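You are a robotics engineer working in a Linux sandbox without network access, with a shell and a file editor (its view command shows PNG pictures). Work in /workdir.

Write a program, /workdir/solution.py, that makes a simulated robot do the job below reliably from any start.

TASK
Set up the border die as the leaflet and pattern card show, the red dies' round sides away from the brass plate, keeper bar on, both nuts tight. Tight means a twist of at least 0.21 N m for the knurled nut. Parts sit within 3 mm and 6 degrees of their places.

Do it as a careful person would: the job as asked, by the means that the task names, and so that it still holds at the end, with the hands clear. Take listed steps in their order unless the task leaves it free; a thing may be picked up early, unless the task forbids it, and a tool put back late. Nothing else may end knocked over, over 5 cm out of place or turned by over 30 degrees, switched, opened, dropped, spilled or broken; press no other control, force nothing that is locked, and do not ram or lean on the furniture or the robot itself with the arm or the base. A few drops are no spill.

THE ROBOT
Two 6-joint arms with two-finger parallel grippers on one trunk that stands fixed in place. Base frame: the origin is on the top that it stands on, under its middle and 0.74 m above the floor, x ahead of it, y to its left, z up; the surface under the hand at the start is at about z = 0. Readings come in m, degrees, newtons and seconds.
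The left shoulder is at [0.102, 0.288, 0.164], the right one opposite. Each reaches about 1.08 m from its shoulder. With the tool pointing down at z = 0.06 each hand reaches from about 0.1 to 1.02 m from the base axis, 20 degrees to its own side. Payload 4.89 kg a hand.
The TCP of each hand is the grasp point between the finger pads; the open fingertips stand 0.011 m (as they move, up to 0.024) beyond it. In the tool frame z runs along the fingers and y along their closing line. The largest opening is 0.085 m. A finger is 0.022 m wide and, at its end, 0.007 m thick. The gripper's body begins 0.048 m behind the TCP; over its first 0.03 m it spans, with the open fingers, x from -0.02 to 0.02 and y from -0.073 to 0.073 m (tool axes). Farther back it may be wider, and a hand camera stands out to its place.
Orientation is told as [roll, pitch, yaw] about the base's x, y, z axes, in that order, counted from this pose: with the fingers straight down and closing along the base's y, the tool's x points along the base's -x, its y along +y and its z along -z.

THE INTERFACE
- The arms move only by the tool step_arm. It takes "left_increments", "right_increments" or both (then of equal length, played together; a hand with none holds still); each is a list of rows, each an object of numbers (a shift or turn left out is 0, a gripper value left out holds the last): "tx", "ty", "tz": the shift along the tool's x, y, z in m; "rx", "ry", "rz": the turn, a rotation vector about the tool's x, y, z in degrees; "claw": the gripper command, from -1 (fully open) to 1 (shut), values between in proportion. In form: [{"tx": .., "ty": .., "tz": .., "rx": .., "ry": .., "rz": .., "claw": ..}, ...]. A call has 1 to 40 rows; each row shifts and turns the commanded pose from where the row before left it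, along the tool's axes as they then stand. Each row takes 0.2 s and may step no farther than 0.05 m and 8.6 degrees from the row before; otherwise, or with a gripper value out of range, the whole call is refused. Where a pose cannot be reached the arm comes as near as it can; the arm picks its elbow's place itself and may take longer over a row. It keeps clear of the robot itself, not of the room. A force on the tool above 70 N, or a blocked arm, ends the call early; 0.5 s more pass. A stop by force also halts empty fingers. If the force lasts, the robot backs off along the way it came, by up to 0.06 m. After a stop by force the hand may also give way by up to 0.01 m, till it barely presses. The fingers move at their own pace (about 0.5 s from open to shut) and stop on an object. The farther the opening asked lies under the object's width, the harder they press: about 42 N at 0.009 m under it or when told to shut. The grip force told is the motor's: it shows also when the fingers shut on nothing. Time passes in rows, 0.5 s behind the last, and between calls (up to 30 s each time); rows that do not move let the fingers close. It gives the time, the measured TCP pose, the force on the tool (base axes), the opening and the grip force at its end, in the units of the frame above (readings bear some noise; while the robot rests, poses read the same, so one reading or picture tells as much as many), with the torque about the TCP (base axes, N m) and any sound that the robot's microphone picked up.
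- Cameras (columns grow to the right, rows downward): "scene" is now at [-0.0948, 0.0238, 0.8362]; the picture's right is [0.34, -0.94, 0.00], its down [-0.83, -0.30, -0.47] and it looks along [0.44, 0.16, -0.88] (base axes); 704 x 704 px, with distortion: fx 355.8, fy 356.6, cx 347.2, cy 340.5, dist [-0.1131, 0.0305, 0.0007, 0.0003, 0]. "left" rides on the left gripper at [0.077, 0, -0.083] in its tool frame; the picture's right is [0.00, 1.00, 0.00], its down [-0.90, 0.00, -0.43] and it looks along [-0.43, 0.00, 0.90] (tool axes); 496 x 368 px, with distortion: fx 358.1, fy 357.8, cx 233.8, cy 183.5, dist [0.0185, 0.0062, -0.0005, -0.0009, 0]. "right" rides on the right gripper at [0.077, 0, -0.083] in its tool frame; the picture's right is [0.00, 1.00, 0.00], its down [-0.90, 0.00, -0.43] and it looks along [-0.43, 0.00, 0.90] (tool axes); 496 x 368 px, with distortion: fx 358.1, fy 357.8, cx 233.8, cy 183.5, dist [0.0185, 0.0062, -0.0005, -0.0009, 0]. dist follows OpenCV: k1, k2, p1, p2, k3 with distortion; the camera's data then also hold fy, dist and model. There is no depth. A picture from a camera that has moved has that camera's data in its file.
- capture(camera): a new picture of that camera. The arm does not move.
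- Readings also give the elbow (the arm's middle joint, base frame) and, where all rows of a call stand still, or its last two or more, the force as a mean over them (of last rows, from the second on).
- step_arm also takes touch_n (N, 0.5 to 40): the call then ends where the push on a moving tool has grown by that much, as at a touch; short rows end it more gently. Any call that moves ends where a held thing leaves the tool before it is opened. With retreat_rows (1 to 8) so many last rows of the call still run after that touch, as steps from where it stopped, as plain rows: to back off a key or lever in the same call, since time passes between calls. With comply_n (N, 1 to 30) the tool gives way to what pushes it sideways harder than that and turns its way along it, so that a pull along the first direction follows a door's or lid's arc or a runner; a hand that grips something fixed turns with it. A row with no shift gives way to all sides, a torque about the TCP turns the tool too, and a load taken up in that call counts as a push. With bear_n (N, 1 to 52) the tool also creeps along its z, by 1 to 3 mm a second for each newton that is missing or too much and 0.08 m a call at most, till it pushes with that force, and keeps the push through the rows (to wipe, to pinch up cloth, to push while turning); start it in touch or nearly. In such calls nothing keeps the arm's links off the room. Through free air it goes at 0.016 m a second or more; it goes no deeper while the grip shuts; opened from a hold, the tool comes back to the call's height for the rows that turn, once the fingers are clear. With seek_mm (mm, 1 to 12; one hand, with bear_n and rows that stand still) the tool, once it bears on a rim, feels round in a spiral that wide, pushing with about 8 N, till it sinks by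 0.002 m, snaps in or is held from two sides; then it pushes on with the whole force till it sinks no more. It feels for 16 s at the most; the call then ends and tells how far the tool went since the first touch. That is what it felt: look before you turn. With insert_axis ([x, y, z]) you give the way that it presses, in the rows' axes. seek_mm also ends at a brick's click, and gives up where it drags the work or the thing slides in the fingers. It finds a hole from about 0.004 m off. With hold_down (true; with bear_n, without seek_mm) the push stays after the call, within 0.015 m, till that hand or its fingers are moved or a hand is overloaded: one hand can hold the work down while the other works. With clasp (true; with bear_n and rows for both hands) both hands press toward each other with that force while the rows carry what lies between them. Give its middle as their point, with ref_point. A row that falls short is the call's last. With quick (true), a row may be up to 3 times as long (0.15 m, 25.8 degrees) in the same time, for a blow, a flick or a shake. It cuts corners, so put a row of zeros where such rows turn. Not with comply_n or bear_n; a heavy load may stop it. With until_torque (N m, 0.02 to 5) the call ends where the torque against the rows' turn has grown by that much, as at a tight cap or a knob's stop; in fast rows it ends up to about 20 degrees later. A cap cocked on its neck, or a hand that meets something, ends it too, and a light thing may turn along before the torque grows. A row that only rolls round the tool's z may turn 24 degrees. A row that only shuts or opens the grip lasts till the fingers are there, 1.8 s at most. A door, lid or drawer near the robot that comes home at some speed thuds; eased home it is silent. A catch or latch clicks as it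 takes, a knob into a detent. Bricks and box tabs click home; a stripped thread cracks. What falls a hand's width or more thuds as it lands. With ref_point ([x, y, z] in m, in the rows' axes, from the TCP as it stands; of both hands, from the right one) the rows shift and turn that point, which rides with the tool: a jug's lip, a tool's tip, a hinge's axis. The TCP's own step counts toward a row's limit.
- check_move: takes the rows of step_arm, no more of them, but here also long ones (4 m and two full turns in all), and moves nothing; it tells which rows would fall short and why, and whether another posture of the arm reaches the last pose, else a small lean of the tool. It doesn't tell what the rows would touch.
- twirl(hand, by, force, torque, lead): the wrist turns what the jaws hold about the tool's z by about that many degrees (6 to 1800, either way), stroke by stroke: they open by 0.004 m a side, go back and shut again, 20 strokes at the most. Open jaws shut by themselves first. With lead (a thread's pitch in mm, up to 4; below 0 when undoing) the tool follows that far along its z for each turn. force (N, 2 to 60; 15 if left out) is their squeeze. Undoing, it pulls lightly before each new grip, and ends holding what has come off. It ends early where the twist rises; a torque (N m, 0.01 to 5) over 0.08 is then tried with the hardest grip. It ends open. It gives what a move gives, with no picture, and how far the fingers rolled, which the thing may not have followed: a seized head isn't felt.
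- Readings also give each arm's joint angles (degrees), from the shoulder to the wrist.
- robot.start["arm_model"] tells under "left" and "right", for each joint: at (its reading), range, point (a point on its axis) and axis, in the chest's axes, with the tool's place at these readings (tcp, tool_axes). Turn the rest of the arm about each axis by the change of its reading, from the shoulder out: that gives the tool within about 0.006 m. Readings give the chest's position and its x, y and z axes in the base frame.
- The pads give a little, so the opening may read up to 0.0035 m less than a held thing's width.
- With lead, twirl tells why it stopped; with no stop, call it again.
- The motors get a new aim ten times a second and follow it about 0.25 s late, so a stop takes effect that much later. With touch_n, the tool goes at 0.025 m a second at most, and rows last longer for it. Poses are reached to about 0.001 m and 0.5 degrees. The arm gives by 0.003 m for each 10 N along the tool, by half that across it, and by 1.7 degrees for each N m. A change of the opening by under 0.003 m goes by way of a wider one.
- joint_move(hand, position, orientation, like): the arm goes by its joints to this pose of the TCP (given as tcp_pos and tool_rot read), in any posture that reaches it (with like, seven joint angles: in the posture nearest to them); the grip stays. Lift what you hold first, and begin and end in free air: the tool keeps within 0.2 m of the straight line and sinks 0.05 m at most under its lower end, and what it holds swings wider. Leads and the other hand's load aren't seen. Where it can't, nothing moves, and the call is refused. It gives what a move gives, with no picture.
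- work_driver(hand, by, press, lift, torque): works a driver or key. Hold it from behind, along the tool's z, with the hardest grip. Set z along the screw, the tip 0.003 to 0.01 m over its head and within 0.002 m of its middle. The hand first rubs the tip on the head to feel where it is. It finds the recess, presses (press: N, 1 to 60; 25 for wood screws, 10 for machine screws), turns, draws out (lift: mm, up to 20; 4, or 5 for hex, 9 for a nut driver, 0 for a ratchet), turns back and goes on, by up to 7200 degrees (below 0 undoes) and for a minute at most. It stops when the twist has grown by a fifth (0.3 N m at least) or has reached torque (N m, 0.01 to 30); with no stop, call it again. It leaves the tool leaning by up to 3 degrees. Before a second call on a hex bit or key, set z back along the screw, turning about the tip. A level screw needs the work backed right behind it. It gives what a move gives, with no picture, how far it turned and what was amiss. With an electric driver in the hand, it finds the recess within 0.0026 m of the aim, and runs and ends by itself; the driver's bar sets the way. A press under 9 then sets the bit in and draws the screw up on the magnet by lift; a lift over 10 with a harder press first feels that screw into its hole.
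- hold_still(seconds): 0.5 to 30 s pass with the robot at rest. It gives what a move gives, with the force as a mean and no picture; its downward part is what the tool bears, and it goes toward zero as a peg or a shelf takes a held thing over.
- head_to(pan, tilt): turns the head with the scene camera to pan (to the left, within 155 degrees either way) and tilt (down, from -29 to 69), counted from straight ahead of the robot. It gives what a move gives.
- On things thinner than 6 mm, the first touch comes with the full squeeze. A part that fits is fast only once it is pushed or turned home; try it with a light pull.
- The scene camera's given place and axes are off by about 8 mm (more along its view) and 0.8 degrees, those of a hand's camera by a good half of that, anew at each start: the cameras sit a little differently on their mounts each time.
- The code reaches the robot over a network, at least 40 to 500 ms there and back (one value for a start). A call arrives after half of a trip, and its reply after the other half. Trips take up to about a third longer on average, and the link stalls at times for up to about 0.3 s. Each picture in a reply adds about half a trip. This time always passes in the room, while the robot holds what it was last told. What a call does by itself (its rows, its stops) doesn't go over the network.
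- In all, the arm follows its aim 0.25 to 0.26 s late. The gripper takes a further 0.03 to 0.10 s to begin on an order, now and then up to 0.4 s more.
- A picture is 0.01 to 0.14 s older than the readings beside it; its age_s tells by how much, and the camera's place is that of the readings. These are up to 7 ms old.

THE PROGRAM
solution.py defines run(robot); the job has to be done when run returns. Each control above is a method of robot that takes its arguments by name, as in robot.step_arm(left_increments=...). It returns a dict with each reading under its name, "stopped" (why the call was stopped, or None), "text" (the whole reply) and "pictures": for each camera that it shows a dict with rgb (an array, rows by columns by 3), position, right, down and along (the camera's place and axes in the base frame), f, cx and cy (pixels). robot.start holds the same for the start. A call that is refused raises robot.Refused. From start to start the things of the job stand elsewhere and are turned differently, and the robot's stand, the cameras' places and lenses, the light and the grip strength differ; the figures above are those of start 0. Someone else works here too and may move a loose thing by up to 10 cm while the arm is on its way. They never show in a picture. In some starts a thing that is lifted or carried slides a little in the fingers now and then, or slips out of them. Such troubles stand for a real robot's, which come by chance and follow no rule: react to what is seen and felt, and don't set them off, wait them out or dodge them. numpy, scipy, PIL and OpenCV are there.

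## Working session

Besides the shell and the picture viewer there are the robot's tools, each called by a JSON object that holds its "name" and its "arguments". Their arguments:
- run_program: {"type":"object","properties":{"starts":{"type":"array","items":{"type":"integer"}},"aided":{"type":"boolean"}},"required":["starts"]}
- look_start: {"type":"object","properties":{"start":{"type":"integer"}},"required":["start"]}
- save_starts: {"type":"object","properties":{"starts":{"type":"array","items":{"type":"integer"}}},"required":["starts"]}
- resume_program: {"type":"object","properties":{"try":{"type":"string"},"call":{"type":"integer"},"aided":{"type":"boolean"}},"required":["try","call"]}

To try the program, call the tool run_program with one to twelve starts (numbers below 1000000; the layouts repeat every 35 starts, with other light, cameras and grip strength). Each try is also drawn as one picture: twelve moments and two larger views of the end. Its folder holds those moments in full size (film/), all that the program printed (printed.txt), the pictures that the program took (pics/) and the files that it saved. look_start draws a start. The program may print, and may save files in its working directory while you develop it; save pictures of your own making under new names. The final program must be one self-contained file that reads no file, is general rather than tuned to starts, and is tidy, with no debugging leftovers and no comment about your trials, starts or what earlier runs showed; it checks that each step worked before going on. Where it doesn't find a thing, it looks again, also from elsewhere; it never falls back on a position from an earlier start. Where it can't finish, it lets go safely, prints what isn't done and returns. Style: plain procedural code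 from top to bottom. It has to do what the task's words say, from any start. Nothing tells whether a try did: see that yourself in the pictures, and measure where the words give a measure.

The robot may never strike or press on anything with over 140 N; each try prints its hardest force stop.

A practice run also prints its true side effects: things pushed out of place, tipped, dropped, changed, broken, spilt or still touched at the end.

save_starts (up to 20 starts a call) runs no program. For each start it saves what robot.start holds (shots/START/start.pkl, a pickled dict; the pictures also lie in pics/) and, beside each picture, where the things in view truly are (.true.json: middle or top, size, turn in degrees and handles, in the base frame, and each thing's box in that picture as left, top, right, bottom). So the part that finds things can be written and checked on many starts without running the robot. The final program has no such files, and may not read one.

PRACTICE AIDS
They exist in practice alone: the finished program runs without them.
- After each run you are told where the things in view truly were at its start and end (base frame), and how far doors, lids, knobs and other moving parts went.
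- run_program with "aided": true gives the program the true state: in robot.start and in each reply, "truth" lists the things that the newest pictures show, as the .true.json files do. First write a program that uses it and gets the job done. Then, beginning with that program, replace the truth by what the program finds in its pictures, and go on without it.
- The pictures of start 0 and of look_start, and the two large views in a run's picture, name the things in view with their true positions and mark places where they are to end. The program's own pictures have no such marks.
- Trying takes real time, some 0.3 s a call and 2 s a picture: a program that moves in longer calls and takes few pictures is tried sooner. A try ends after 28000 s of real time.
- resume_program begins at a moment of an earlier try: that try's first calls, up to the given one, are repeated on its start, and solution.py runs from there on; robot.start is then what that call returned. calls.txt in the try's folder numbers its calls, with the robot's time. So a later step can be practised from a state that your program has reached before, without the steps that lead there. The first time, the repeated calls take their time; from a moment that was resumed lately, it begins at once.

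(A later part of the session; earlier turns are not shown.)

```bash
cd /workdir && ls && wc -l src/*.py && cat src/a_head.py src/b_models.py src/c_pictures.py
```

```text
build.py
col.py
crop.py
devlib.py
dist.py
dv.sh
ed.py
fix1.npy
g4.py
g5.py
geo.py
geo2.py
geo3.py
lib0.py
lib1.py
mm.py
mont.py
pics
pk.py
pr.py
runs
shots
solution.py
src
start0
t1.py
t2.py
t3.py
t4.py
t5.py
v
vis0.py
   89 src/a_head.py
   72 src/b_models.py
  113 src/c_pictures.py
  111 src/d_find.py
  159 src/e_fit.py
  222 src/f_move.py
  457 src/g_job.py
   71 src/z_dev.py
 1294 total
"""Sets up the border die: nine dies into the holder, the keeper bar over them, both nuts tight.

Lengths are in m and angles in degrees. A pose of a hand is (x, y, z, yaw, tilt): the fingers always
close along a level line, and a positive tilt points them toward the side of the hand's camera.
A thing has a place (the middle of its underside) and axes; the round side of a red die is its +y.
The holder's x runs along its pockets and its +y points away from the brass plate.
"""
from types import SimpleNamespace

import cv2
import numpy as np
from scipy.optimize import least_squares
from scipy.spatial.transform import Rotation

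# The pattern card from end to end, and the pockets in the leaflet's order.
PATTERN = ("red", "yellow", "red", "blue", "green", "blue", "red", "yellow", "red")
POCKET_ORDER = (4, 3, 5, 1, 7, 2, 6, 0, 8)

# The parts.
PITCH, STUD_X = 0.027, 0.152
HOLDER_LENGTH, HOLDER_WIDTH, HOLDER_TOP, POCKET_FLOOR = 0.344, 0.056, 0.028, 0.010
BOSS_TOP, STUD_TOP = 0.034, 0.068
SHANK_WIDTH, SHANK_TOP, HEAD_WIDTH, DIE_TOP = 0.0197, 0.024, 0.0138, 0.050
HEAD_MIDDLE = 0.038
KEEPER_LENGTH, KEEPER_WIDTH, KEEPER_TOP = 0.336, 0.034, 0.010
NUT_WIDTH, NUT_TOP, THREAD_MM = 0.029, 0.013, 1.25
NUT_TORQUE = 0.32
PAPER_TOP = 0.27

# The robot.
HANDS = ("left", "right")
BASE = {"left": np.array([0.06, 0.42]), "right": np.array([0.06, -0.42])}
SIDE = {"left": 1, "right": -1}
POLE = np.array([0.0, 0.0])
POLE_PARTS = [(0, 0, 0.024, 1.0), (0, 0, 0.056, 0.04), (0.04, 0, 0.028, 0.115)]
FINGERTIP, PAD_HALF = 0.024, 0.011
CAMERA_PLACE, CAMERA_VIEW = np.array([0.077, 0.0, -0.083]), np.array([-0.43, 0.0, 0.903])
CARRY_HEIGHT = 0.135

# The map of the table top, as seen from above.
CELL, MAP_CORNER, MAP_SHAPE = 0.004, np.array([-0.24, -1.0]), (260, 450)
UP = np.array([0.0, 0.0, 1.0])


# ---------------------------------------------------------------- geometry

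def wrap(angle, period=360):
    return (angle + period / 2) % period - period / 2


def heading(angle):
    return np.array([np.cos(np.radians(angle)), np.sin(np.radians(angle)), 0.0])


def bearing(vector):
    return np.degrees(np.arctan2(vector[1], vector[0]))


def turned(yaw, pitch=0.0, roll=0.0):
    return Rotation.from_euler("xyz", [roll, pitch, yaw], degrees=True).as_matrix()


def tool_axes(yaw, tilt=0.0, roll=0.0):
    return turned(yaw, tilt, roll) * [-1, 1, -1]


def apart(a, b):
    """Distance as seen from above."""
    return np.linalg.norm(np.asarray(a)[..., :2] - np.asarray(b)[..., :2], axis=-1)


def new_thing(kind, place, axes=None, measured=False):
    return SimpleNamespace(kind=kind, place=np.array(place, float), measured=measured,
                           axes=np.eye(3) if axes is None else axes)


def yaw_of(thing):
    return bearing(thing.axes[:, 0])


def point_of(thing, x, y=0.0, z=0.0):
    return thing.place + thing.axes @ [x, y, z]


def over_bar(bar, points, length, width):
    local = (np.asarray(points) - bar.place) @ bar.axes
    return (abs(local[..., 0]) < length / 2) & (abs(local[..., 1]) < width / 2)


# ---------------------------------------------------------------- edge models of the parts
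# A model has a row for each point on an edge: the point, the edge's direction, the normals of
# the two faces that meet there, and whether the edge shows only as an outline.

def box_outline(length, width, x=0.0):
    return np.array([[-1, -1], [1, -1], [1, 1], [-1, 1]]) * [length / 2, width / 2] + [x, 0]


def round_outline(width, x=0.0, corners=24):
    return np.array([heading(360 * i / corners)[:2] * width / 2 + [x, 0] for i in range(corners)])


def edge_rows(start, end, normal, other_normal, spacing, outline_only=False):
    length = np.linalg.norm(end - start)
    count = max(1, int(length / spacing))
    return [np.r_[start + (end - start) * (i + 1) / (count + 1), (end - start) / length, normal,
                  other_normal, outline_only] for i in range(count)]


def sides_of(outline):
    """The start, end and outward normal of each side of an anticlockwise outline."""
    corners = np.c_[outline, np.zeros(len(outline))]
    ends = np.roll(corners, -1, axis=0)
    normals = np.cross(ends - corners, UP)
    return list(zip(corners, ends, normals / np.linalg.norm(normals, axis=1)[:, None]))


def prism_edges(outline, bottom, top, spacing, with_foot=True):
    rows, sides = [], sides_of(outline)
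    for i, (start, end, normal) in enumerate(sides):
        before = sides[i - 1][2]
        rows += edge_rows(start + top * UP, end + top * UP, normal, UP, spacing)
        if with_foot:
            rows += edge_rows(start + bottom * UP, end + bottom * UP, normal, -UP, spacing)
        rows += edge_rows(start + bottom * UP, start + top * UP, normal, before, spacing,
                          normal @ before > 0.5)
    return rows


def hole_edges(outline, top, chamfer, spacing):
    rows = []
    for start, end, normal in sides_of(outline):
        slope, inner, outer = (UP - normal) / np.sqrt(2), (top - chamfer) * UP, top * UP + chamfer * normal
        rows += edge_rows(start + inner, end + inner, slope, -normal, spacing)
        rows += edge_rows(start + outer, end + outer, slope, UP, spacing, True)
    return rows


def build_models():
    half = HEAD_WIDTH / 2
    dee = np.array([[-half, -half], [half, -half]] + [heading(a)[:2] * half for a in range(0, 181, 18)])
    shank = prism_edges(box_outline(SHANK_WIDTH, SHANK_WIDTH), 0, SHANK_TOP, 0.003)
    square_die = shank + prism_edges(box_outline(HEAD_WIDTH, HEAD_WIDTH), SHANK_TOP, DIE_TOP, 0.003)
    holder = prism_edges(box_outline(HOLDER_LENGTH, HOLDER_WIDTH), 0, HOLDER_TOP, 0.005, False)
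    keeper = prism_edges(box_outline(KEEPER_LENGTH, KEEPER_WIDTH), 0, KEEPER_TOP, 0.005, False)
    for x in PITCH * np.arange(-4, 5):
        holder += hole_edges(box_outline(0.0208, 0.0208, x), HOLDER_TOP, 0.0012, 0.005)
        keeper += hole_edges(box_outline(0.0157, 0.0157, x), KEEPER_TOP, 0.0012, 0.005)
    for x in (-STUD_X, STUD_X):
        holder += prism_edges(round_outline(0.025, x), HOLDER_TOP, BOSS_TOP, 0.007, False)
        holder += prism_edges(round_outline(0.0078, x, 12), BOSS_TOP, STUD_TOP, 0.004, False)
        keeper += hole_edges(round_outline(0.009, x, 12), KEEPER_TOP, 0.0012, 0.005)
    nut = prism_edges(round_outline(NUT_WIDTH, 0, 32), 0, NUT_TOP, 0.004)
    nut += hole_edges(round_outline(0.0085, 0, 16), NUT_TOP, 0, 0.004)
    models = dict.fromkeys(("blue", "green", "yellow", "white"), square_die)
    models.update(red=shank + prism_edges(dee, SHANK_TOP, DIE_TOP, 0.003), nut=nut, keeper=keeper, holder=holder)
    return {kind: np.array(rows) for kind, rows in models.items()}


MODELS = build_models()


# ---------------------------------------------------------------- pictures

def given_axes(picture):
    u, _, v = np.linalg.svd(np.array([picture["right"], picture["down"], picture["along"]]).T)
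    return u @ v


def make_view(job, camera, picture, given_place):
    """A picture with its camera's data and with its pixels sorted by colour, as against the table's wood."""
    image = cv2.GaussianBlur(picture["rgb"].astype(np.float32), (0, 0), 0.5)
    level = np.log(image + 4)
    red, blue, light = level[..., 0] - level[..., 1], level[..., 2] - level[..., 1], level[..., 1]
    brown = (red - blue > 0.42) & (red - blue < 1.0) & (red > 0.05) & (red < 0.4)
    if brown.mean() > 0.05 or camera not in job.wood_colour:
        job.wood_colour[camera] = [np.median(channel[brown]) for channel in (red, blue, light)]
    red, blue, light = (c - wood for c, wood in zip((red, blue, light), job.wood_colour[camera]))
    grey = (red < -0.08) & (red > -0.35) & (blue > 0.17) & (blue < 0.6)
    masks = {
        "wood": (abs(red) < 0.11) & (abs(blue) < 0.16) & (light > -0.8) & (light < 0.5),
        "red": (red > 0.3) & (blue > -0.25 * red),
        "nut": (red > 0.17) & (blue < -0.3 * red) | (red > -0.1) & (blue < 0.15) & (blue > -0.35) & (light > 0.5),
        "yellow": (red > -0.22) & (red < 0.1) & (blue < -0.4),
        "blue": (red < -0.3) & (blue > 0.62),
        "green": (red < -0.36) & (blue < 0.28),
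        "white": grey & (light > 0.3),
        "brass": (red > -0.1) & (red < 0.3) & (blue < -0.3),
        "dark": (light < 0.0) & (blue > 0.17),
    }
    clear = np.pad(np.ones(np.subtract(light.shape, 8), np.float32), 4)
    return SimpleNamespace(camera=camera, image=image, masks=masks, light=light, clear=clear, mount=job.mount[camera],
                           given_place=np.array(given_place), given_axes=given_axes(picture),
                           lens=np.array([picture[key] for key in ("f", "fy", "cx", "cy")]),
                           dist=np.array(picture["dist"], float))


def camera_of(view):
    """The camera's place and axes, corrected for the way it sits on its mount."""
    return (view.given_place + view.given_axes @ view.mount[:3],
            view.given_axes @ Rotation.from_rotvec(view.mount[3:]).as_matrix())


def project(view, points):
    """Pixels of points; those behind or far beside the camera come out far outside the picture."""
    place, axes = camera_of(view)
    local = (np.atleast_2d(points) - place) @ axes
    x, y = (np.clip(local[..., i] / np.maximum(local[..., 2], 1e-3), -3, 3) for i in (0, 1))
    k1, k2, p1, p2, k3 = view.dist
    square = np.minimum(x * x + y * y, 3.0)
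    gain = 1 + square * (k1 + square * (k2 + square * k3))
    bent = np.stack([x * gain + 2 * p1 * x * y + p2 * (square + 2 * x * x),
                     y * gain + p1 * (square + 2 * y * y) + 2 * p2 * x * y], axis=-1)
    return bent * view.lens[:2] + view.lens[2:]


def point_at_height(view, pixel, height):
    fx, fy, cx, cy = view.lens
    matrix = np.array([[fx, 0, cx], [0, fy, cy], [0, 0, 1]])
    place, axes = camera_of(view)
    ray = axes @ np.r_[cv2.undistortPoints(np.array([[pixel]], float), matrix, view.dist).ravel(), 1]
    return place + ray * (height - place[2]) / min(ray[2], -1e-3)


def sample(image, pixels):
    """The image's values at an array of pixels; zero outside of it."""
    grid = np.asarray(pixels, np.float32)
    values = cv2.remap(image.astype(np.float32, copy=False), grid.reshape(-1, grid.shape[-2], 2), None,
                       cv2.INTER_LINEAR)
    return values.reshape(grid.shape[:-1] + image.shape[2:])


def share(view, colour, points):
    """The share of these points that show the colour."""
    return sample(view.masks[colour], project(view, points)).mean()


def ring(middle, radius):
    return np.asarray(middle) + radius * np.array([heading(a) for a in range(0, 360, 15)])


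def map_points(height):
    rows, columns = np.indices(MAP_SHAPE)
    return np.dstack([MAP_CORNER[0] + CELL * rows, MAP_CORNER[1] + CELL * columns, np.full(MAP_SHAPE, height)])


def map_value(grid, points):
    cells = np.clip(np.round((np.asarray(points)[..., :2] - MAP_CORNER) / CELL), 0, np.array(MAP_SHAPE) - 1)
    return grid[cells[..., 0].astype(int), cells[..., 1].astype(int)]


def from_above(view, colour, height):
    return sample(view.masks[colour], project(view, map_points(height)))


def disc(width):
    return cv2.getStructuringElement(cv2.MORPH_ELLIPSE, (int(width) | 1, int(width) | 1))


def look(job, camera):
    picture = job.robot.capture(camera=camera)["pictures"][camera]
    if camera == "scene":
        return make_view(job, camera, picture, picture["position"])
    pose = pose_of(job, camera)
    view = make_view(job, camera, picture, pose[:3] + given_axes(picture) @ job.camera_offset[camera])
    points = gripper_points(job.now[camera + "_grip_width"])
    for side in (-1, 1):
        for front, back in ((0.03, -0.014), (-0.012, -0.05)):
            finger = points[(side * points[:, 1] > 0) & (points[:, 2] < front) & (points[:, 2] > back)]
            outline = project(view, pose[:3] + finger @ tool_axes(*pose[3:]).T)
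            cv2.fillConvexPoly(view.clear, cv2.convexHull(outline.astype(np.int32)), 0)
    dev_view(job, view)  #D
    return view
```

```bash
cd /workdir && cat src/d_find.py src/e_fit.py
```

```text
# ---------------------------------------------------------------- finding things roughly

def find_bar(body, wood, length, width):
    """The bar of this size on the map that has wood along both sides: (score, place, yaw)."""
    size = max(MAP_SHAPE)
    long, wide = int(length / CELL) | 1, int(width / CELL) | 1
    best = (-np.inf, None, None)
    for yaw in np.arange(-180, 0, 1.5):
        warp = cv2.getRotationMatrix2D((MAP_SHAPE[1] / 2, MAP_SHAPE[0] / 2), 90 - yaw, 1)
        warp[:, 2] += (size - np.array(MAP_SHAPE[::-1])) / 2
        inside, around = (cv2.warpAffine(grid, warp, (size, size)) for grid in (body, wood))
        flank, shift = cv2.blur(around, (1, 5)), wide // 2 + 3
        ridge = cv2.blur(inside, (1, wide)) * np.minimum(np.roll(flank, shift, 0), np.roll(flank, -shift, 0))
        score = cv2.blur(ridge - 0.5 * cv2.blur(around, (1, wide)), (long, 1))
        _, peak, _, spot = cv2.minMaxLoc(score)
        if peak > best[0]:
            column, row = cv2.invertAffineTransform(warp) @ [*spot, 1]
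            best = (peak, np.r_[MAP_CORNER + CELL * np.array([row, column]), 0], yaw)
    return best


def find_holder(view):
    dark, wood = (from_above(view, colour, HOLDER_TOP * 0.6) for colour in ("dark", "wood"))
    score, place, yaw = find_bar(dark, wood, HOLDER_LENGTH + 0.016, HOLDER_WIDTH + 0.004)
    return new_thing("holder", place, turned(yaw)) if score > 0.25 else None


def find_keeper(job, view):
    points = map_points(KEEPER_TOP)
    pixels = project(view, points)
    holder = over_bar(job.holder, points, HOLDER_LENGTH + 0.06, HOLDER_WIDTH + 0.03)
    metal = sample(~view.masks["wood"] & (view.clear > 0) & (view.light > -0.35), pixels) * ~holder
    metal = cv2.morphologyEx(metal, cv2.MORPH_CLOSE, disc(5))
    wood = np.maximum(sample(view.masks["wood"], pixels) * (1 - metal), holder)
    score, place, yaw = find_bar(metal, wood, KEEPER_LENGTH, KEEPER_WIDTH)
    return new_thing("keeper", place, turned(yaw)) if score > 0.25 else None


def find_blobs(view, kind):
    """Patches of this kind's colour and size that have table around their foot."""
    eye, axes = camera_of(view)
    height, least, most = (0.009, 250e-6, 1100e-6) if kind == "nut" else (HEAD_MIDDLE, 110e-6, 750e-6)
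    mask = view.masks[kind].astype(np.uint8)
    if view.camera != "scene":
        mask = cv2.morphologyEx(cv2.morphologyEx(mask, cv2.MORPH_OPEN, disc(3)), cv2.MORPH_CLOSE, disc(5))
    _, _, stats, middles = cv2.connectedComponentsWithStats(mask)
    found = []
    for (left, top, wide, high, area), middle in zip(stats[1:], middles[1:]):
        if area < 8:
            continue
        point = point_at_height(view, middle, height)
        across = np.cross(point - eye, axes[:, 0])
        spans = np.array([across, np.cross(point - eye, across)])
        spans *= 1e-3 / np.linalg.norm(spans, axis=1)[:, None]
        pixel_area = 1e-6 / max(abs(np.linalg.det(project(view, point + spans) - project(view, point))), 1e-9)
        foot = point * [1, 1, 0]
        cut = min(left, top, mask.shape[1] - left - wide, mask.shape[0] - top - high) < 1
        if (least < area * pixel_area < most and max(wide, high) * np.sqrt(pixel_area) < 0.055 and not cut
                and share(view, "wood", ring(foot, 0.027)) > 0.25):
            found.append(new_thing(kind, foot))
    return found


def note_wall(job, view):
    """The right arm is kept within the right edge of the table, as a wall may stand behind it."""
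    wood = cv2.morphologyEx((from_above(view, "wood", 0) > 0.5).astype(np.uint8), cv2.MORPH_OPEN, disc(7))
    _, labels, stats, _ = cv2.connectedComponentsWithStats(wood)
    table = np.isin(labels, 1 + np.flatnonzero(stats[1:, cv2.CC_STAT_AREA] * CELL ** 2 > 0.02))
    job.wall = min(MAP_CORNER[1] + CELL * np.argmax(table.sum(axis=0) * CELL > 0.1), -0.54) - 0.02


def note_backdrop(job, view):
    """For each y of the map, the x at which the leaflet, the card or the table's far edge begins."""
    points = map_points(0)
    wood = from_above(view, "wood", 0) > 0.5
    free = wood | over_bar(job.holder, points, HOLDER_LENGTH + 0.1, HOLDER_WIDTH + 0.07)
    covered = cv2.morphologyEx((~free).astype(np.uint8), cv2.MORPH_OPEN, disc(0.06 / CELL)) > 0
    covered &= points[..., 0] > job.holder.place[0] + 0.03
    foot = np.where(covered, points[..., 0], 1.0).min(axis=0)
    foot[foot < job.holder.place[0] + 0.05] = 1.0
    job.backdrop = cv2.erode(foot[None], np.ones((1, 11)))[0]


def before_backdrop(job, points):
    """How far points lie in front of the leaflet's and the card's foot."""
    points = np.asarray(points)
    columns = np.clip((points[..., 1] - MAP_CORNER[1]) / CELL, 0, MAP_SHAPE[1] - 1).astype(int)
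    return job.backdrop[columns] - points[..., 0]


def lies_loose(job, thing):
    """Whether a loose part can be here: on the table, and neither the robot's, a bar's nor a print's colours."""
    keeper = job.keeper and over_bar(job.keeper, thing.place, KEEPER_LENGTH + 0.03, KEEPER_WIDTH + 0.02)
    return (before_backdrop(job, thing.place) > -0.005 and thing.place[1] > job.wall
            and not over_bar(job.holder, thing.place, HOLDER_LENGTH + 0.07, HOLDER_WIDTH + 0.01)
            and not (keeper and thing.kind == "white") and apart(thing.place, POLE) > 0.05
            and min(apart(thing.place, BASE[hand]) for hand in HANDS) > 0.085)


def note_things(job, view):
    """Brings the list of loose dies and nuts up to date with a picture."""
    job.things = [thing for thing in job.things if share(view, "wood", ring(thing.place + 0.008 * UP, 0.011)) < 0.95]
    for kind in ("red", "yellow", "blue", "green", "white", "nut"):
        for new in find_blobs(view, kind):
            same = [old for old in job.things if old.kind == kind and apart(old.place, new.place) < 0.022]
            behind = point_at_height(view, project(view, new.place + HEAD_MIDDLE * UP)[0], HOLDER_TOP / 2)
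            brass = kind == "yellow" and over_bar(job.holder, behind, 0.11, HOLDER_WIDTH + 0.012)
            if lies_loose(job, new) and not brass and not (same and view.camera == "scene"):
                job.things = [old for old in job.things if not any(old is other for other in same)] + [new]


# ---------------------------------------------------------------- measuring things by their edges

def visible_edges(view, thing):
    """The points of a thing's edges that the camera sees, and the edges' normals in the picture."""
    model = MODELS[thing.kind]
    sight = (camera_of(view)[0] - thing.place) @ thing.axes - model[:, :3]
    one, other = ((sight * model[:, i:i + 3]).sum(axis=1) > 0 for i in (6, 9))
    seen = np.where(model[:, 12] > 0, one ^ other, one | other)
    if thing.kind in PATTERN:
        head = np.array([[-0.0065, -0.0065, SHANK_TOP], [0.0065, 0.0065, DIE_TOP]])
        crossings = (head[:, None] - model[:, :3]) / (sight + 1e-9)
        enters, leaves = crossings.min(axis=0).max(axis=1), crossings.max(axis=0).min(axis=1)
        seen &= ~((0 < enters) & (enters < leaves))
    points = thing.place + model[seen, :3] @ thing.axes.T
    along = project(view, points + 1e-3 * model[seen, 3:6] @ thing.axes.T) - project(view, points)
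    length = np.linalg.norm(along, axis=1)
    keep = length > 0.25 * np.median(length)
    return points[keep], along[keep, ::-1] * [-1, 1] / length[keep, None]


def best_match(view, guesses, shifts):
    """Of these guesses, each tried at each shift, the one whose edges the picture shows best."""
    across, down = (cv2.Sobel(view.image, cv2.CV_32F, *order, scale=1 / 8) for order in ((1, 0), (0, 1)))
    contrast = np.dstack([(across * across).sum(axis=2), 2 * (across * down).sum(axis=2),
                          (down * down).sum(axis=2), view.clear])
    best = None
    for guess in guesses:
        points, normals = visible_edges(view, guess)
        values = sample(contrast, project(view, points + np.asarray(shifts)[:, None]))
        mix = np.c_[normals[:, 0] ** 2, normals[:, 0] * normals[:, 1], normals[:, 1] ** 2]
        strength = np.sqrt(abs((values[..., :3] * mix).sum(axis=2)))
        scores = ((strength / (strength + 8) - 0.3) * values[..., 3]).sum(axis=1)
        if best is None or scores.max() > best.score:
            best = new_thing(guess.kind, guess.place + shifts[np.argmax(scores)], guess.axes)
            best.score = scores.max()
    return best


def shift_grid(first, second, step):
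    """Shifts from -first to first and from -second to second (two vectors)."""
    counts = [2 * int(np.linalg.norm(vector) / step) + 1 for vector in (first, second)]
    return np.array([a * np.asarray(first) + b * np.asarray(second)
                     for a in np.linspace(-1, 1, counts[0]) for b in np.linspace(-1, 1, counts[1])])


def edge_offsets(view, points, normals, reach):
    """How many pixels along its normal each point lies from an edge, whether it has one, and whether it is in view."""
    pixels, steps = project(view, points), np.arange(-reach - 1, reach + 1.01, 0.5)
    across = pixels[:, None] + normals[:, None] * steps[:, None]
    profile = sum(sample(view.image, across + side * normals[:, None, ::-1] * [-1, 1]) for side in (-1, 0, 1)) / 3
    slope, steps = np.linalg.norm(profile[:, 2:] - profile[:, :-2], axis=2), steps[1:-1]
    peak = np.argmax((slope * np.exp(-0.5 * (steps / reach) ** 2))[:, 1:-1], axis=1) + 1
    before, top, after = (slope[np.arange(len(peak)), peak + i] for i in (-1, 0, 1))
    offsets = steps[peak] + 0.5 * np.clip(0.5 * (before - after) / (before - 2 * top + after - 1e-9), -1, 1)
    in_view = sample(view.clear, pixels) > 0.99
    return offsets, in_view & (top >= before) & (top >= after) & (top > 4), in_view


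def refine(views, thing, leeway, frame=np.eye(3), mount_leeway=(0,) * 6):
    """Fits a thing's pose, and the camera's mount if that has leeway, to the edges in the pictures.

    A leeway tells how far a pose may be off: three shifts and three turns (radians) in the frame's axes.
    The thing's quality is the share of its edges that the pictures show where they should be.
    """
    scale, change = np.r_[leeway, mount_leeway], np.zeros(12)
    for reach in (3, 3, 2, 2, 1.5, 1.5):
        slopes, offsets, in_view = [], [], 0
        for view in views:
            points, normals = visible_edges(view, thing)
            offset, found, seen = edge_offsets(view, points, normals, reach)
            pull = np.stack([((project(view, points + 1e-4 * axis) - project(view, points)) * normals).sum(axis=1)
                             for axis in np.eye(3)], axis=1) / 1e-4
            eye, axes = camera_of(view)
            slopes.append(np.hstack([pull @ frame, np.cross(points - thing.place, pull) @ frame,
                                     -pull @ axes, -np.cross(points - eye, pull) @ axes])[found] * scale)
            offsets.append(offset[found])
            in_view += seen.sum()
        slopes, offsets, step = np.vstack(slopes), np.concatenate(offsets), np.zeros(12)
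        for width in (reach / 2, reach / 3, 0.5, 0.4):
            weights = 1 / (1 + ((offsets - slopes @ step) / width) ** 2)
            step = np.linalg.solve((slopes.T * weights) @ slopes + np.eye(12), (slopes.T * weights) @ offsets - change)
        change += step
        thing.quality = (abs(offsets - slopes @ step) < 1).sum() / max(in_view, 40)
        step = step * scale
        thing.place = thing.place + frame @ step[:3]
        thing.axes = Rotation.from_rotvec(frame @ step[3:6]).as_matrix() @ thing.axes
        views[0].mount[:] += step[6:]
    thing.measured = True
    return thing


ON_TABLE = (0.01, 0.01, 0.0003, 0, 0, 0.2)


def measure_bar(view, bar, table):
    guesses = [new_thing(bar.kind, np.r_[bar.place[:2], table], turned(yaw_of(bar) + turn))
               for turn in np.arange(-4, 4.1, 1)]
    step = (camera_of(view)[0][2] - table) / view.lens[0] * 2
    bar = best_match(view, guesses, shift_grid(0.015 * bar.axes[:, 0], 0.024 * bar.axes[:, 1], step))
    bar = refine([view], bar, ON_TABLE)
    bar = best_match(view, [bar], PITCH * np.arange(-4, 5)[:, None] * bar.axes[:, 0])
    return refine([view], bar, ON_TABLE)


def turn_to_arc(view, die):
    """Turns a red die by quarters, so that its round side is where the white arc on its top bulges."""
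    arc = np.array([heading(angle) for angle in range(10, 171, 10)])
    shifts = shift_grid([0.001, 0, 0], [0, 0.001, 0], 0.00033)[:, None] + DIE_TOP * UP
    options, contrasts = [die.axes @ turned(quarter) for quarter in (0, 90, 180, 270)], []
    for axes in options:
        on, within, opposite = (sample(view.light, project(view, die.place + (radius * arc + shifts) @ axes.T))
                                for radius in (0.0055, 0.003, -0.005))
        contrasts.append((np.percentile(on - within, 25, axis=1) + (on - opposite).mean(axis=1)).max())
    print("   arc", np.round(contrasts, 2))  #D
    return new_thing("red", die.place, options[np.argmax(contrasts)])


def head_overlap(view, die):
    """How well a die's head, at this pose, agrees with the patch of its colour (1 at best)."""
    corners = [point_of(die, x, y, z) for x, y in box_outline(HEAD_WIDTH, HEAD_WIDTH) for z in (SHANK_TOP, DIE_TOP)]
    head = cv2.fillConvexPoly(np.zeros(view.light.shape, np.uint8),
                              cv2.convexHull(project(view, corners).round().astype(np.int32)), 1) > 0
    _, labels = cv2.connectedComponents(view.masks[die.kind].astype(np.uint8))
    patch = np.isin(labels, labels[head]) & (labels > 0)
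    return (head & patch).sum() / max((head | patch).sum(), 1)


def measure_small(view, blob, table):
    """The pose of the nut, or of the standing or lying die, that shows as this blob."""
    shifts = shift_grid([0.004, 0, 0], [0, 0.004, 0], 0.00066)
    foot = np.r_[blob.place[:2], table]
    if blob.kind == "nut":
        return refine([view], best_match(view, [new_thing("nut", foot)], 2 * shifts), (0.01, 0.01, 0.0003, 0, 0, 0))
    head = point_at_height(view, project(view, blob.place + HEAD_MIDDLE * UP)[0], table + SHANK_WIDTH / 2)
    standing = [new_thing(blob.kind, foot, turned(yaw)) for yaw in range(0, 360 if blob.kind == "red" else 90, 6)]
    lying = [new_thing(blob.kind, head - HEAD_MIDDLE * heading(yaw), turned(yaw, 90)) for yaw in range(0, 360, 6)]
    standing, lying = (refine([view], best_match(view, guesses, shifts), ON_TABLE) for guesses in (standing, lying))
    print("   stand/lie", [(round(d.score), round(d.quality, 2), round(head_overlap(view, d), 2)) for d in (standing, lying)])  #D
    if lying.quality * head_overlap(view, lying) > standing.quality * head_overlap(view, standing):
        return lying
    return refine([view], turn_to_arc(view, standing), ON_TABLE) if blob.kind == "red" else standing


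def measure(job, view, thing):
    """The thing as this picture shows it, also if it has been moved meanwhile; None if it doesn't show."""
    table = job.holder.place[2]
    if thing.kind == "keeper":
        found = measure_bar(view, thing, table)
        rough = found.quality < 0.6 and find_keeper(job, view)
        found = measure_bar(view, rough, table) if rough else found
    else:
        blobs = [blob for blob in find_blobs(view, thing.kind) if lies_loose(job, blob)]
        if not blobs:
            return None
        found = measure_small(view, min(blobs, key=lambda blob: apart(blob.place, thing.place)), table)
    print("   measured", found.kind, found.place.round(4), round(yaw_of(found), 1), "up", found.axes[2, 2].round(2), "q", round(found.quality, 2))  #D
    return found if found.quality > (0.42 if thing.kind == "keeper" else 0.3) else None
```

```bash
cd /workdir && cat src/f_move.py
```

```text
# ---------------------------------------------------------------- room for the arm

def gripper_points(opening):
    """Points on the skin of the fingers, the gripper's body, its camera and the wrist, in the tool frame."""
    inner = opening / 2
    tip = FINGERTIP - 0.013 * max(0.0, (opening - 0.035) / 0.05) ** 1.5
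    sections = [(tip, PAD_HALF, inner), (tip, PAD_HALF, inner + 0.0075), (tip - 0.008, PAD_HALF, inner + 0.012),
                (tip - 0.022, PAD_HALF, inner + 0.014), (-0.013, PAD_HALF, inner), (-0.013, PAD_HALF, inner + 0.014),
                (-0.023, 0.014, inner + 0.033), (-0.036, 0.02, inner + 0.038), (-0.048, 0.02, 0.02),
                (-0.048, 0.02, max(0.06, inner + 0.035)), (-0.07, 0.02, 0.075)]
    points = [(i * x, j * y, z) for z, x, y in sections for i in (-1, 0, 1) for j in (-1, 1)]
    points += [(x, y, z) for x in (0.05, 0.1) for y in (-0.025, 0, 0.025) for z in (-0.065, -0.11)]
    points += [radius * heading(angle) + z * UP for angle in range(0, 360, 45)
               for z, radius in ((-0.08, 0.042), (-0.13, 0.045), (-0.19, 0.05), (-0.25, 0.065))]
    return np.array(points)


def arm_shape(hand, pose):
    """The bearing of the arm's plane, its wrist's distance from the base, its stretch, elbow and forearm end."""
    along = tool_axes(*pose[3:])[:, 2]
    wrist = pose[:3] - 0.242 * along
    shoulder = np.r_[BASE[hand], 0.164]
    radius = apart(wrist, shoulder)
    plane = bearing(wrist - shoulder) + SIDE[hand] * np.degrees(np.arcsin(min(1.0, 0.133 / radius)))
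    link = np.cross(heading(plane + 90), along)
    end = wrist + 0.1 * link / np.linalg.norm(link) - shoulder
    out, up = end @ heading(plane), end[2]
    stretch = np.hypot(out, up)
    rise = np.arctan2(up, out) + np.arccos(np.clip((0.425 ** 2 + stretch ** 2 - 0.392 ** 2) / (0.85 * stretch), -1, 1))
    elbow = shoulder + 0.425 * (np.cos(rise) * heading(plane) + np.sin(rise) * UP)
    return SimpleNamespace(plane=plane, radius=radius, stretch=stretch, elbow=elbow,
                           end=shoulder + out * heading(plane) + up * UP)


def obstacles(job, hand, but=None):
    """What is in a hand's way, as upright cylinders (x, y, radius, top); the other arm counts as parked."""
    filled = HOLDER_TOP if not job.done else POCKET_FLOOR + DIE_TOP
    other = BASE[HANDS[hand == "left"]]
    found = POLE_PARTS + [(*BASE[hand], 0.075, 0.25), (*other, 0.075, 1.0), (*other * [0.8, 0.67], 0.07, 1.0)]
    for x in np.linspace(-0.162, 0.162, 37):
        found += [(*point_of(job.holder, x, y)[:2], 0.012, HOLDER_TOP) for y in (-0.017, 0, 0.017)]
    found += [(*point_of(job.holder, x)[:2], 0.012, filled) for x in PITCH * np.arange(-4, 5)]
    for side in (-1, 1):
        found += [(*point_of(job.holder, side * STUD_X)[:2], 0.015, STUD_TOP),
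                  (*point_of(job.holder, side * 0.185)[:2], 0.014, 0.012)]
    for thing in job.things + [job.keeper]:
        if thing is None or but and thing.kind == but.kind and apart(thing.place, but.place) < 0.022:
            continue
        if thing.kind == "keeper":
            found += [(*point_of(thing, x)[:2], 0.018, KEEPER_TOP) for x in np.linspace(-0.155, 0.155, 32)]
        else:
            found.append((*thing.place[:2], 0.015, NUT_TOP) if thing.kind == "nut" else (*thing.place[:2], 0.013, DIE_TOP))
    return np.array(found)


def room_at(job, cylinders, points):
    """The least distance of these points from the things, the leaflet, the card and the wall."""
    cylinders = cylinders[cylinders[:, 3] > points[:, 2].min() - 0.03]
    beside = apart(points[:, None], cylinders[None]) - cylinders[:, 2]
    things = np.maximum(beside, points[:, 2:] - cylinders[:, 3]).min()
    paper = np.maximum(0.9 * (before_backdrop(job, points) + 0.45 * points[:, 2]), points[:, 2] - PAPER_TOP).min()
    return min(things, paper, points[:, 1].min() - job.wall)


def room_for(job, hand, pose, points, cylinders):
    """The room that the arm has at this pose; below zero if it would touch something or is out of reach."""
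    arm = arm_shape(hand, pose)
    if arm.radius < 0.2 or arm.stretch > 0.805 or abs(arm.plane) > 165:
        return -1.0
    return min(room_at(job, cylinders, pose[:3] + points @ tool_axes(*pose[3:]).T),
               min(arm.elbow[1], arm.end[1]) - 0.07 - job.wall)


# ---------------------------------------------------------------- moving

def pose_of(job, hand):
    _, tilt, yaw = job.now[hand + "_tool_rot"]
    return unwound(hand, np.r_[job.now[hand + "_tcp_pos"], yaw, tilt])


def unwound(hand, pose):
    """The pose with its yaw counted the way that the wrist can turn."""
    plane = arm_shape(hand, pose).plane
    return np.r_[pose[:3], plane + wrap(pose[3] - plane), pose[4]]


def raised(pose, by):
    return pose + [0, 0, by, 0, 0]


def backed(pose, by):
    return np.r_[pose[:3] - by * tool_axes(*pose[3:])[:, 2], pose[3:]]


def poses_along(corners, step=0.04, turn=8.0):
    poses = []
    for start, end in zip(corners, corners[1:]):
        count = int(max(np.linalg.norm((end - start)[:3]) / step, np.linalg.norm((end - start)[3:]) / turn)) + 1
        poses += [start + (end - start) * (i + 1) / count for i in range(count)]
    return poses


def rows_through(job, hand, poses):
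    roll, tilt, yaw = job.now[hand + "_tool_rot"]
    place, axes, rows = np.array(job.now[hand + "_tcp_pos"]), tool_axes(yaw, tilt, roll), []
    for pose in poses:
        next_axes = tool_axes(*pose[3:])
        row = np.r_[(pose[:3] - place) @ axes, Rotation.from_matrix(axes.T @ next_axes).as_rotvec(degrees=True)]
        rows.append(dict(zip(("tx", "ty", "tz", "rx", "ry", "rz"), row.tolist())))
        place, axes = pose[:3], next_axes
    return rows


def play(job, hand, rows, **options):
    job.now = job.robot.step_arm(**{hand + "_increments": rows}, **options)
    return job.now["stopped"] is None


def claw_for(opening):
    return float(np.clip(1 - 2 * opening / 0.085, -1, 1))


def set_opening(job, hand, opening):
    play(job, hand, [{"claw": claw_for(opening)}])
    return job.now[hand + "_grip_width"]


def drive(job, hand, corners, step=0.04, rest=0, opening=None, **options):
    """Moves through the corners; tells whether the hand got to the last one."""
    rows = rows_through(job, hand, poses_along([pose_of(job, hand)] + list(corners), step)) + [{}] * rest
    if opening is not None:
        rows[0]["claw"] = claw_for(opening)
    for first in range(0, len(rows), 40):
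        if not play(job, hand, rows[first:first + 40], **options):
            return False
    return np.linalg.norm((pose_of(job, hand) - corners[-1])[:3]) < 0.008


def move(job, hand, pose, **options):
    """A straight move that turns the hand the short way."""
    yaw = pose_of(job, hand)[3]
    return drive(job, hand, [np.r_[pose[:3], yaw + wrap(pose[3] - yaw), pose[4]]], **options)


def settle(job, hand, pose):
    """Moves to a pose and corrects what is left of the error."""
    for _ in range(4):
        if not move(job, hand, pose, step=0.02):
            return False
        error = pose_of(job, hand) - pose
        if apart(error, [0, 0]) < 0.0004 and abs(error[2]) < 0.001 and abs(wrap(error[3])) < 0.3:
            break
    return True


def in_reach(job, hand, corners):
    rows = rows_through(job, hand, poses_along([pose_of(job, hand)] + list(corners), 0.4, 90))
    return "fall short" not in job.robot.check_move(**{hand + "_increments": rows})["text"]


def in_the_open(job, pose):
    """The pose, shifted away from the pole, the arms' bases and the leaflet to where the hand can turn."""
    place = pose[:2] - [max(0, 0.14 - before_backdrop(job, pose)) * (pose[2] < 0.3), 0]
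    for middle, distance in ((POLE, 0.2), (BASE["left"], 0.32), (BASE["right"], 0.32)):
        place = middle + (place - middle) * max(1, distance / apart(place, middle))
    return np.r_[place, pose[2:]]


def routes(job, hand, start, end):
    """Ways from one pose to another: straight, by the open, or round the arm's base; low ones first."""
    azimuth = (bearing(start[:2] - BASE[hand]) + bearing(end[:2] - BASE[hand])) / 2
    for height in (CARRY_HEIGHT, 0.22, 0.36):
        up, down = (raised(pose, max(0, height - pose[2])) for pose in (start, end))
        out, back = in_the_open(job, up), in_the_open(job, down)
        yield [up, down, end]
        yield [up, out, back, down, end]
        for hub in (BASE[hand] + 0.36 * heading(azimuth)[:2], [0.3, 0.25 * BASE[hand][1]]):
            yield [up, out, np.r_[hub, (out + back)[2:] / 2], back, down, end]


def find_route(job, hand, end, points, cylinders, onward=()):
    """The corners of a free way to a pose from which the onward poses are in reach too, or None."""
    start, end = pose_of(job, hand), unwound(hand, end)
    onward = [np.r_[pose[:3], end[3] + wrap(pose[3] - end[3]), pose[4]] for pose in onward]
    needed = min(0.008, room_for(job, hand, start, points, cylinders) - 0.002,
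                 room_for(job, hand, end, points, cylinders) - 0.002)
    refusals = 0
    for route in routes(job, hand, start, end):
        corners = [b for a, b in zip([start] + route, route) if abs(b - a).max() > 0.002] or [end]
        if all(room_for(job, hand, pose, points, cylinders) > needed for pose in poses_along([start] + corners, 0.03, 15)):
            if in_reach(job, hand, corners + onward):
                return corners
            refusals += 1
            if refusals == 4:
                break
    return None


def travel(job, hand, poses, opening):
    """Takes an empty hand to the first of these poses that it can get to."""
    points, cylinders = gripper_points(opening), obstacles(job, hand)
    for pose in poses:
        route = room_for(job, hand, pose, points, cylinders) > 0.01 and find_route(job, hand, pose, points, cylinders)
        if route:
            return drive(job, hand, route, rest=2, opening=opening)
    return False


def park(job, hand, outward=-5):
    """Stands an arm upright over its base, out of the other arm's way and out of the head's view."""
    poses = [np.r_[BASE[hand] + 0.3 * heading(SIDE[hand] * (angle - 26))[:2], 0.62, SIDE[hand] * angle, 0]
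             for angle in (outward, 20, -5, -20)]
    job.parked[hand] = travel(job, hand, poses, 0.05)


def look_at(job, hand, point, distance, attitudes):
    """A picture of a point from that far, at the first of the attitudes (yaw, tilt) that is in reach."""
    poses = [np.r_[point - tool_axes(*attitude) @ (CAMERA_PLACE + distance * CAMERA_VIEW), attitude]
             for attitude in attitudes]
    return look(job, hand) if travel(job, hand, poses, 0.085) else None
```

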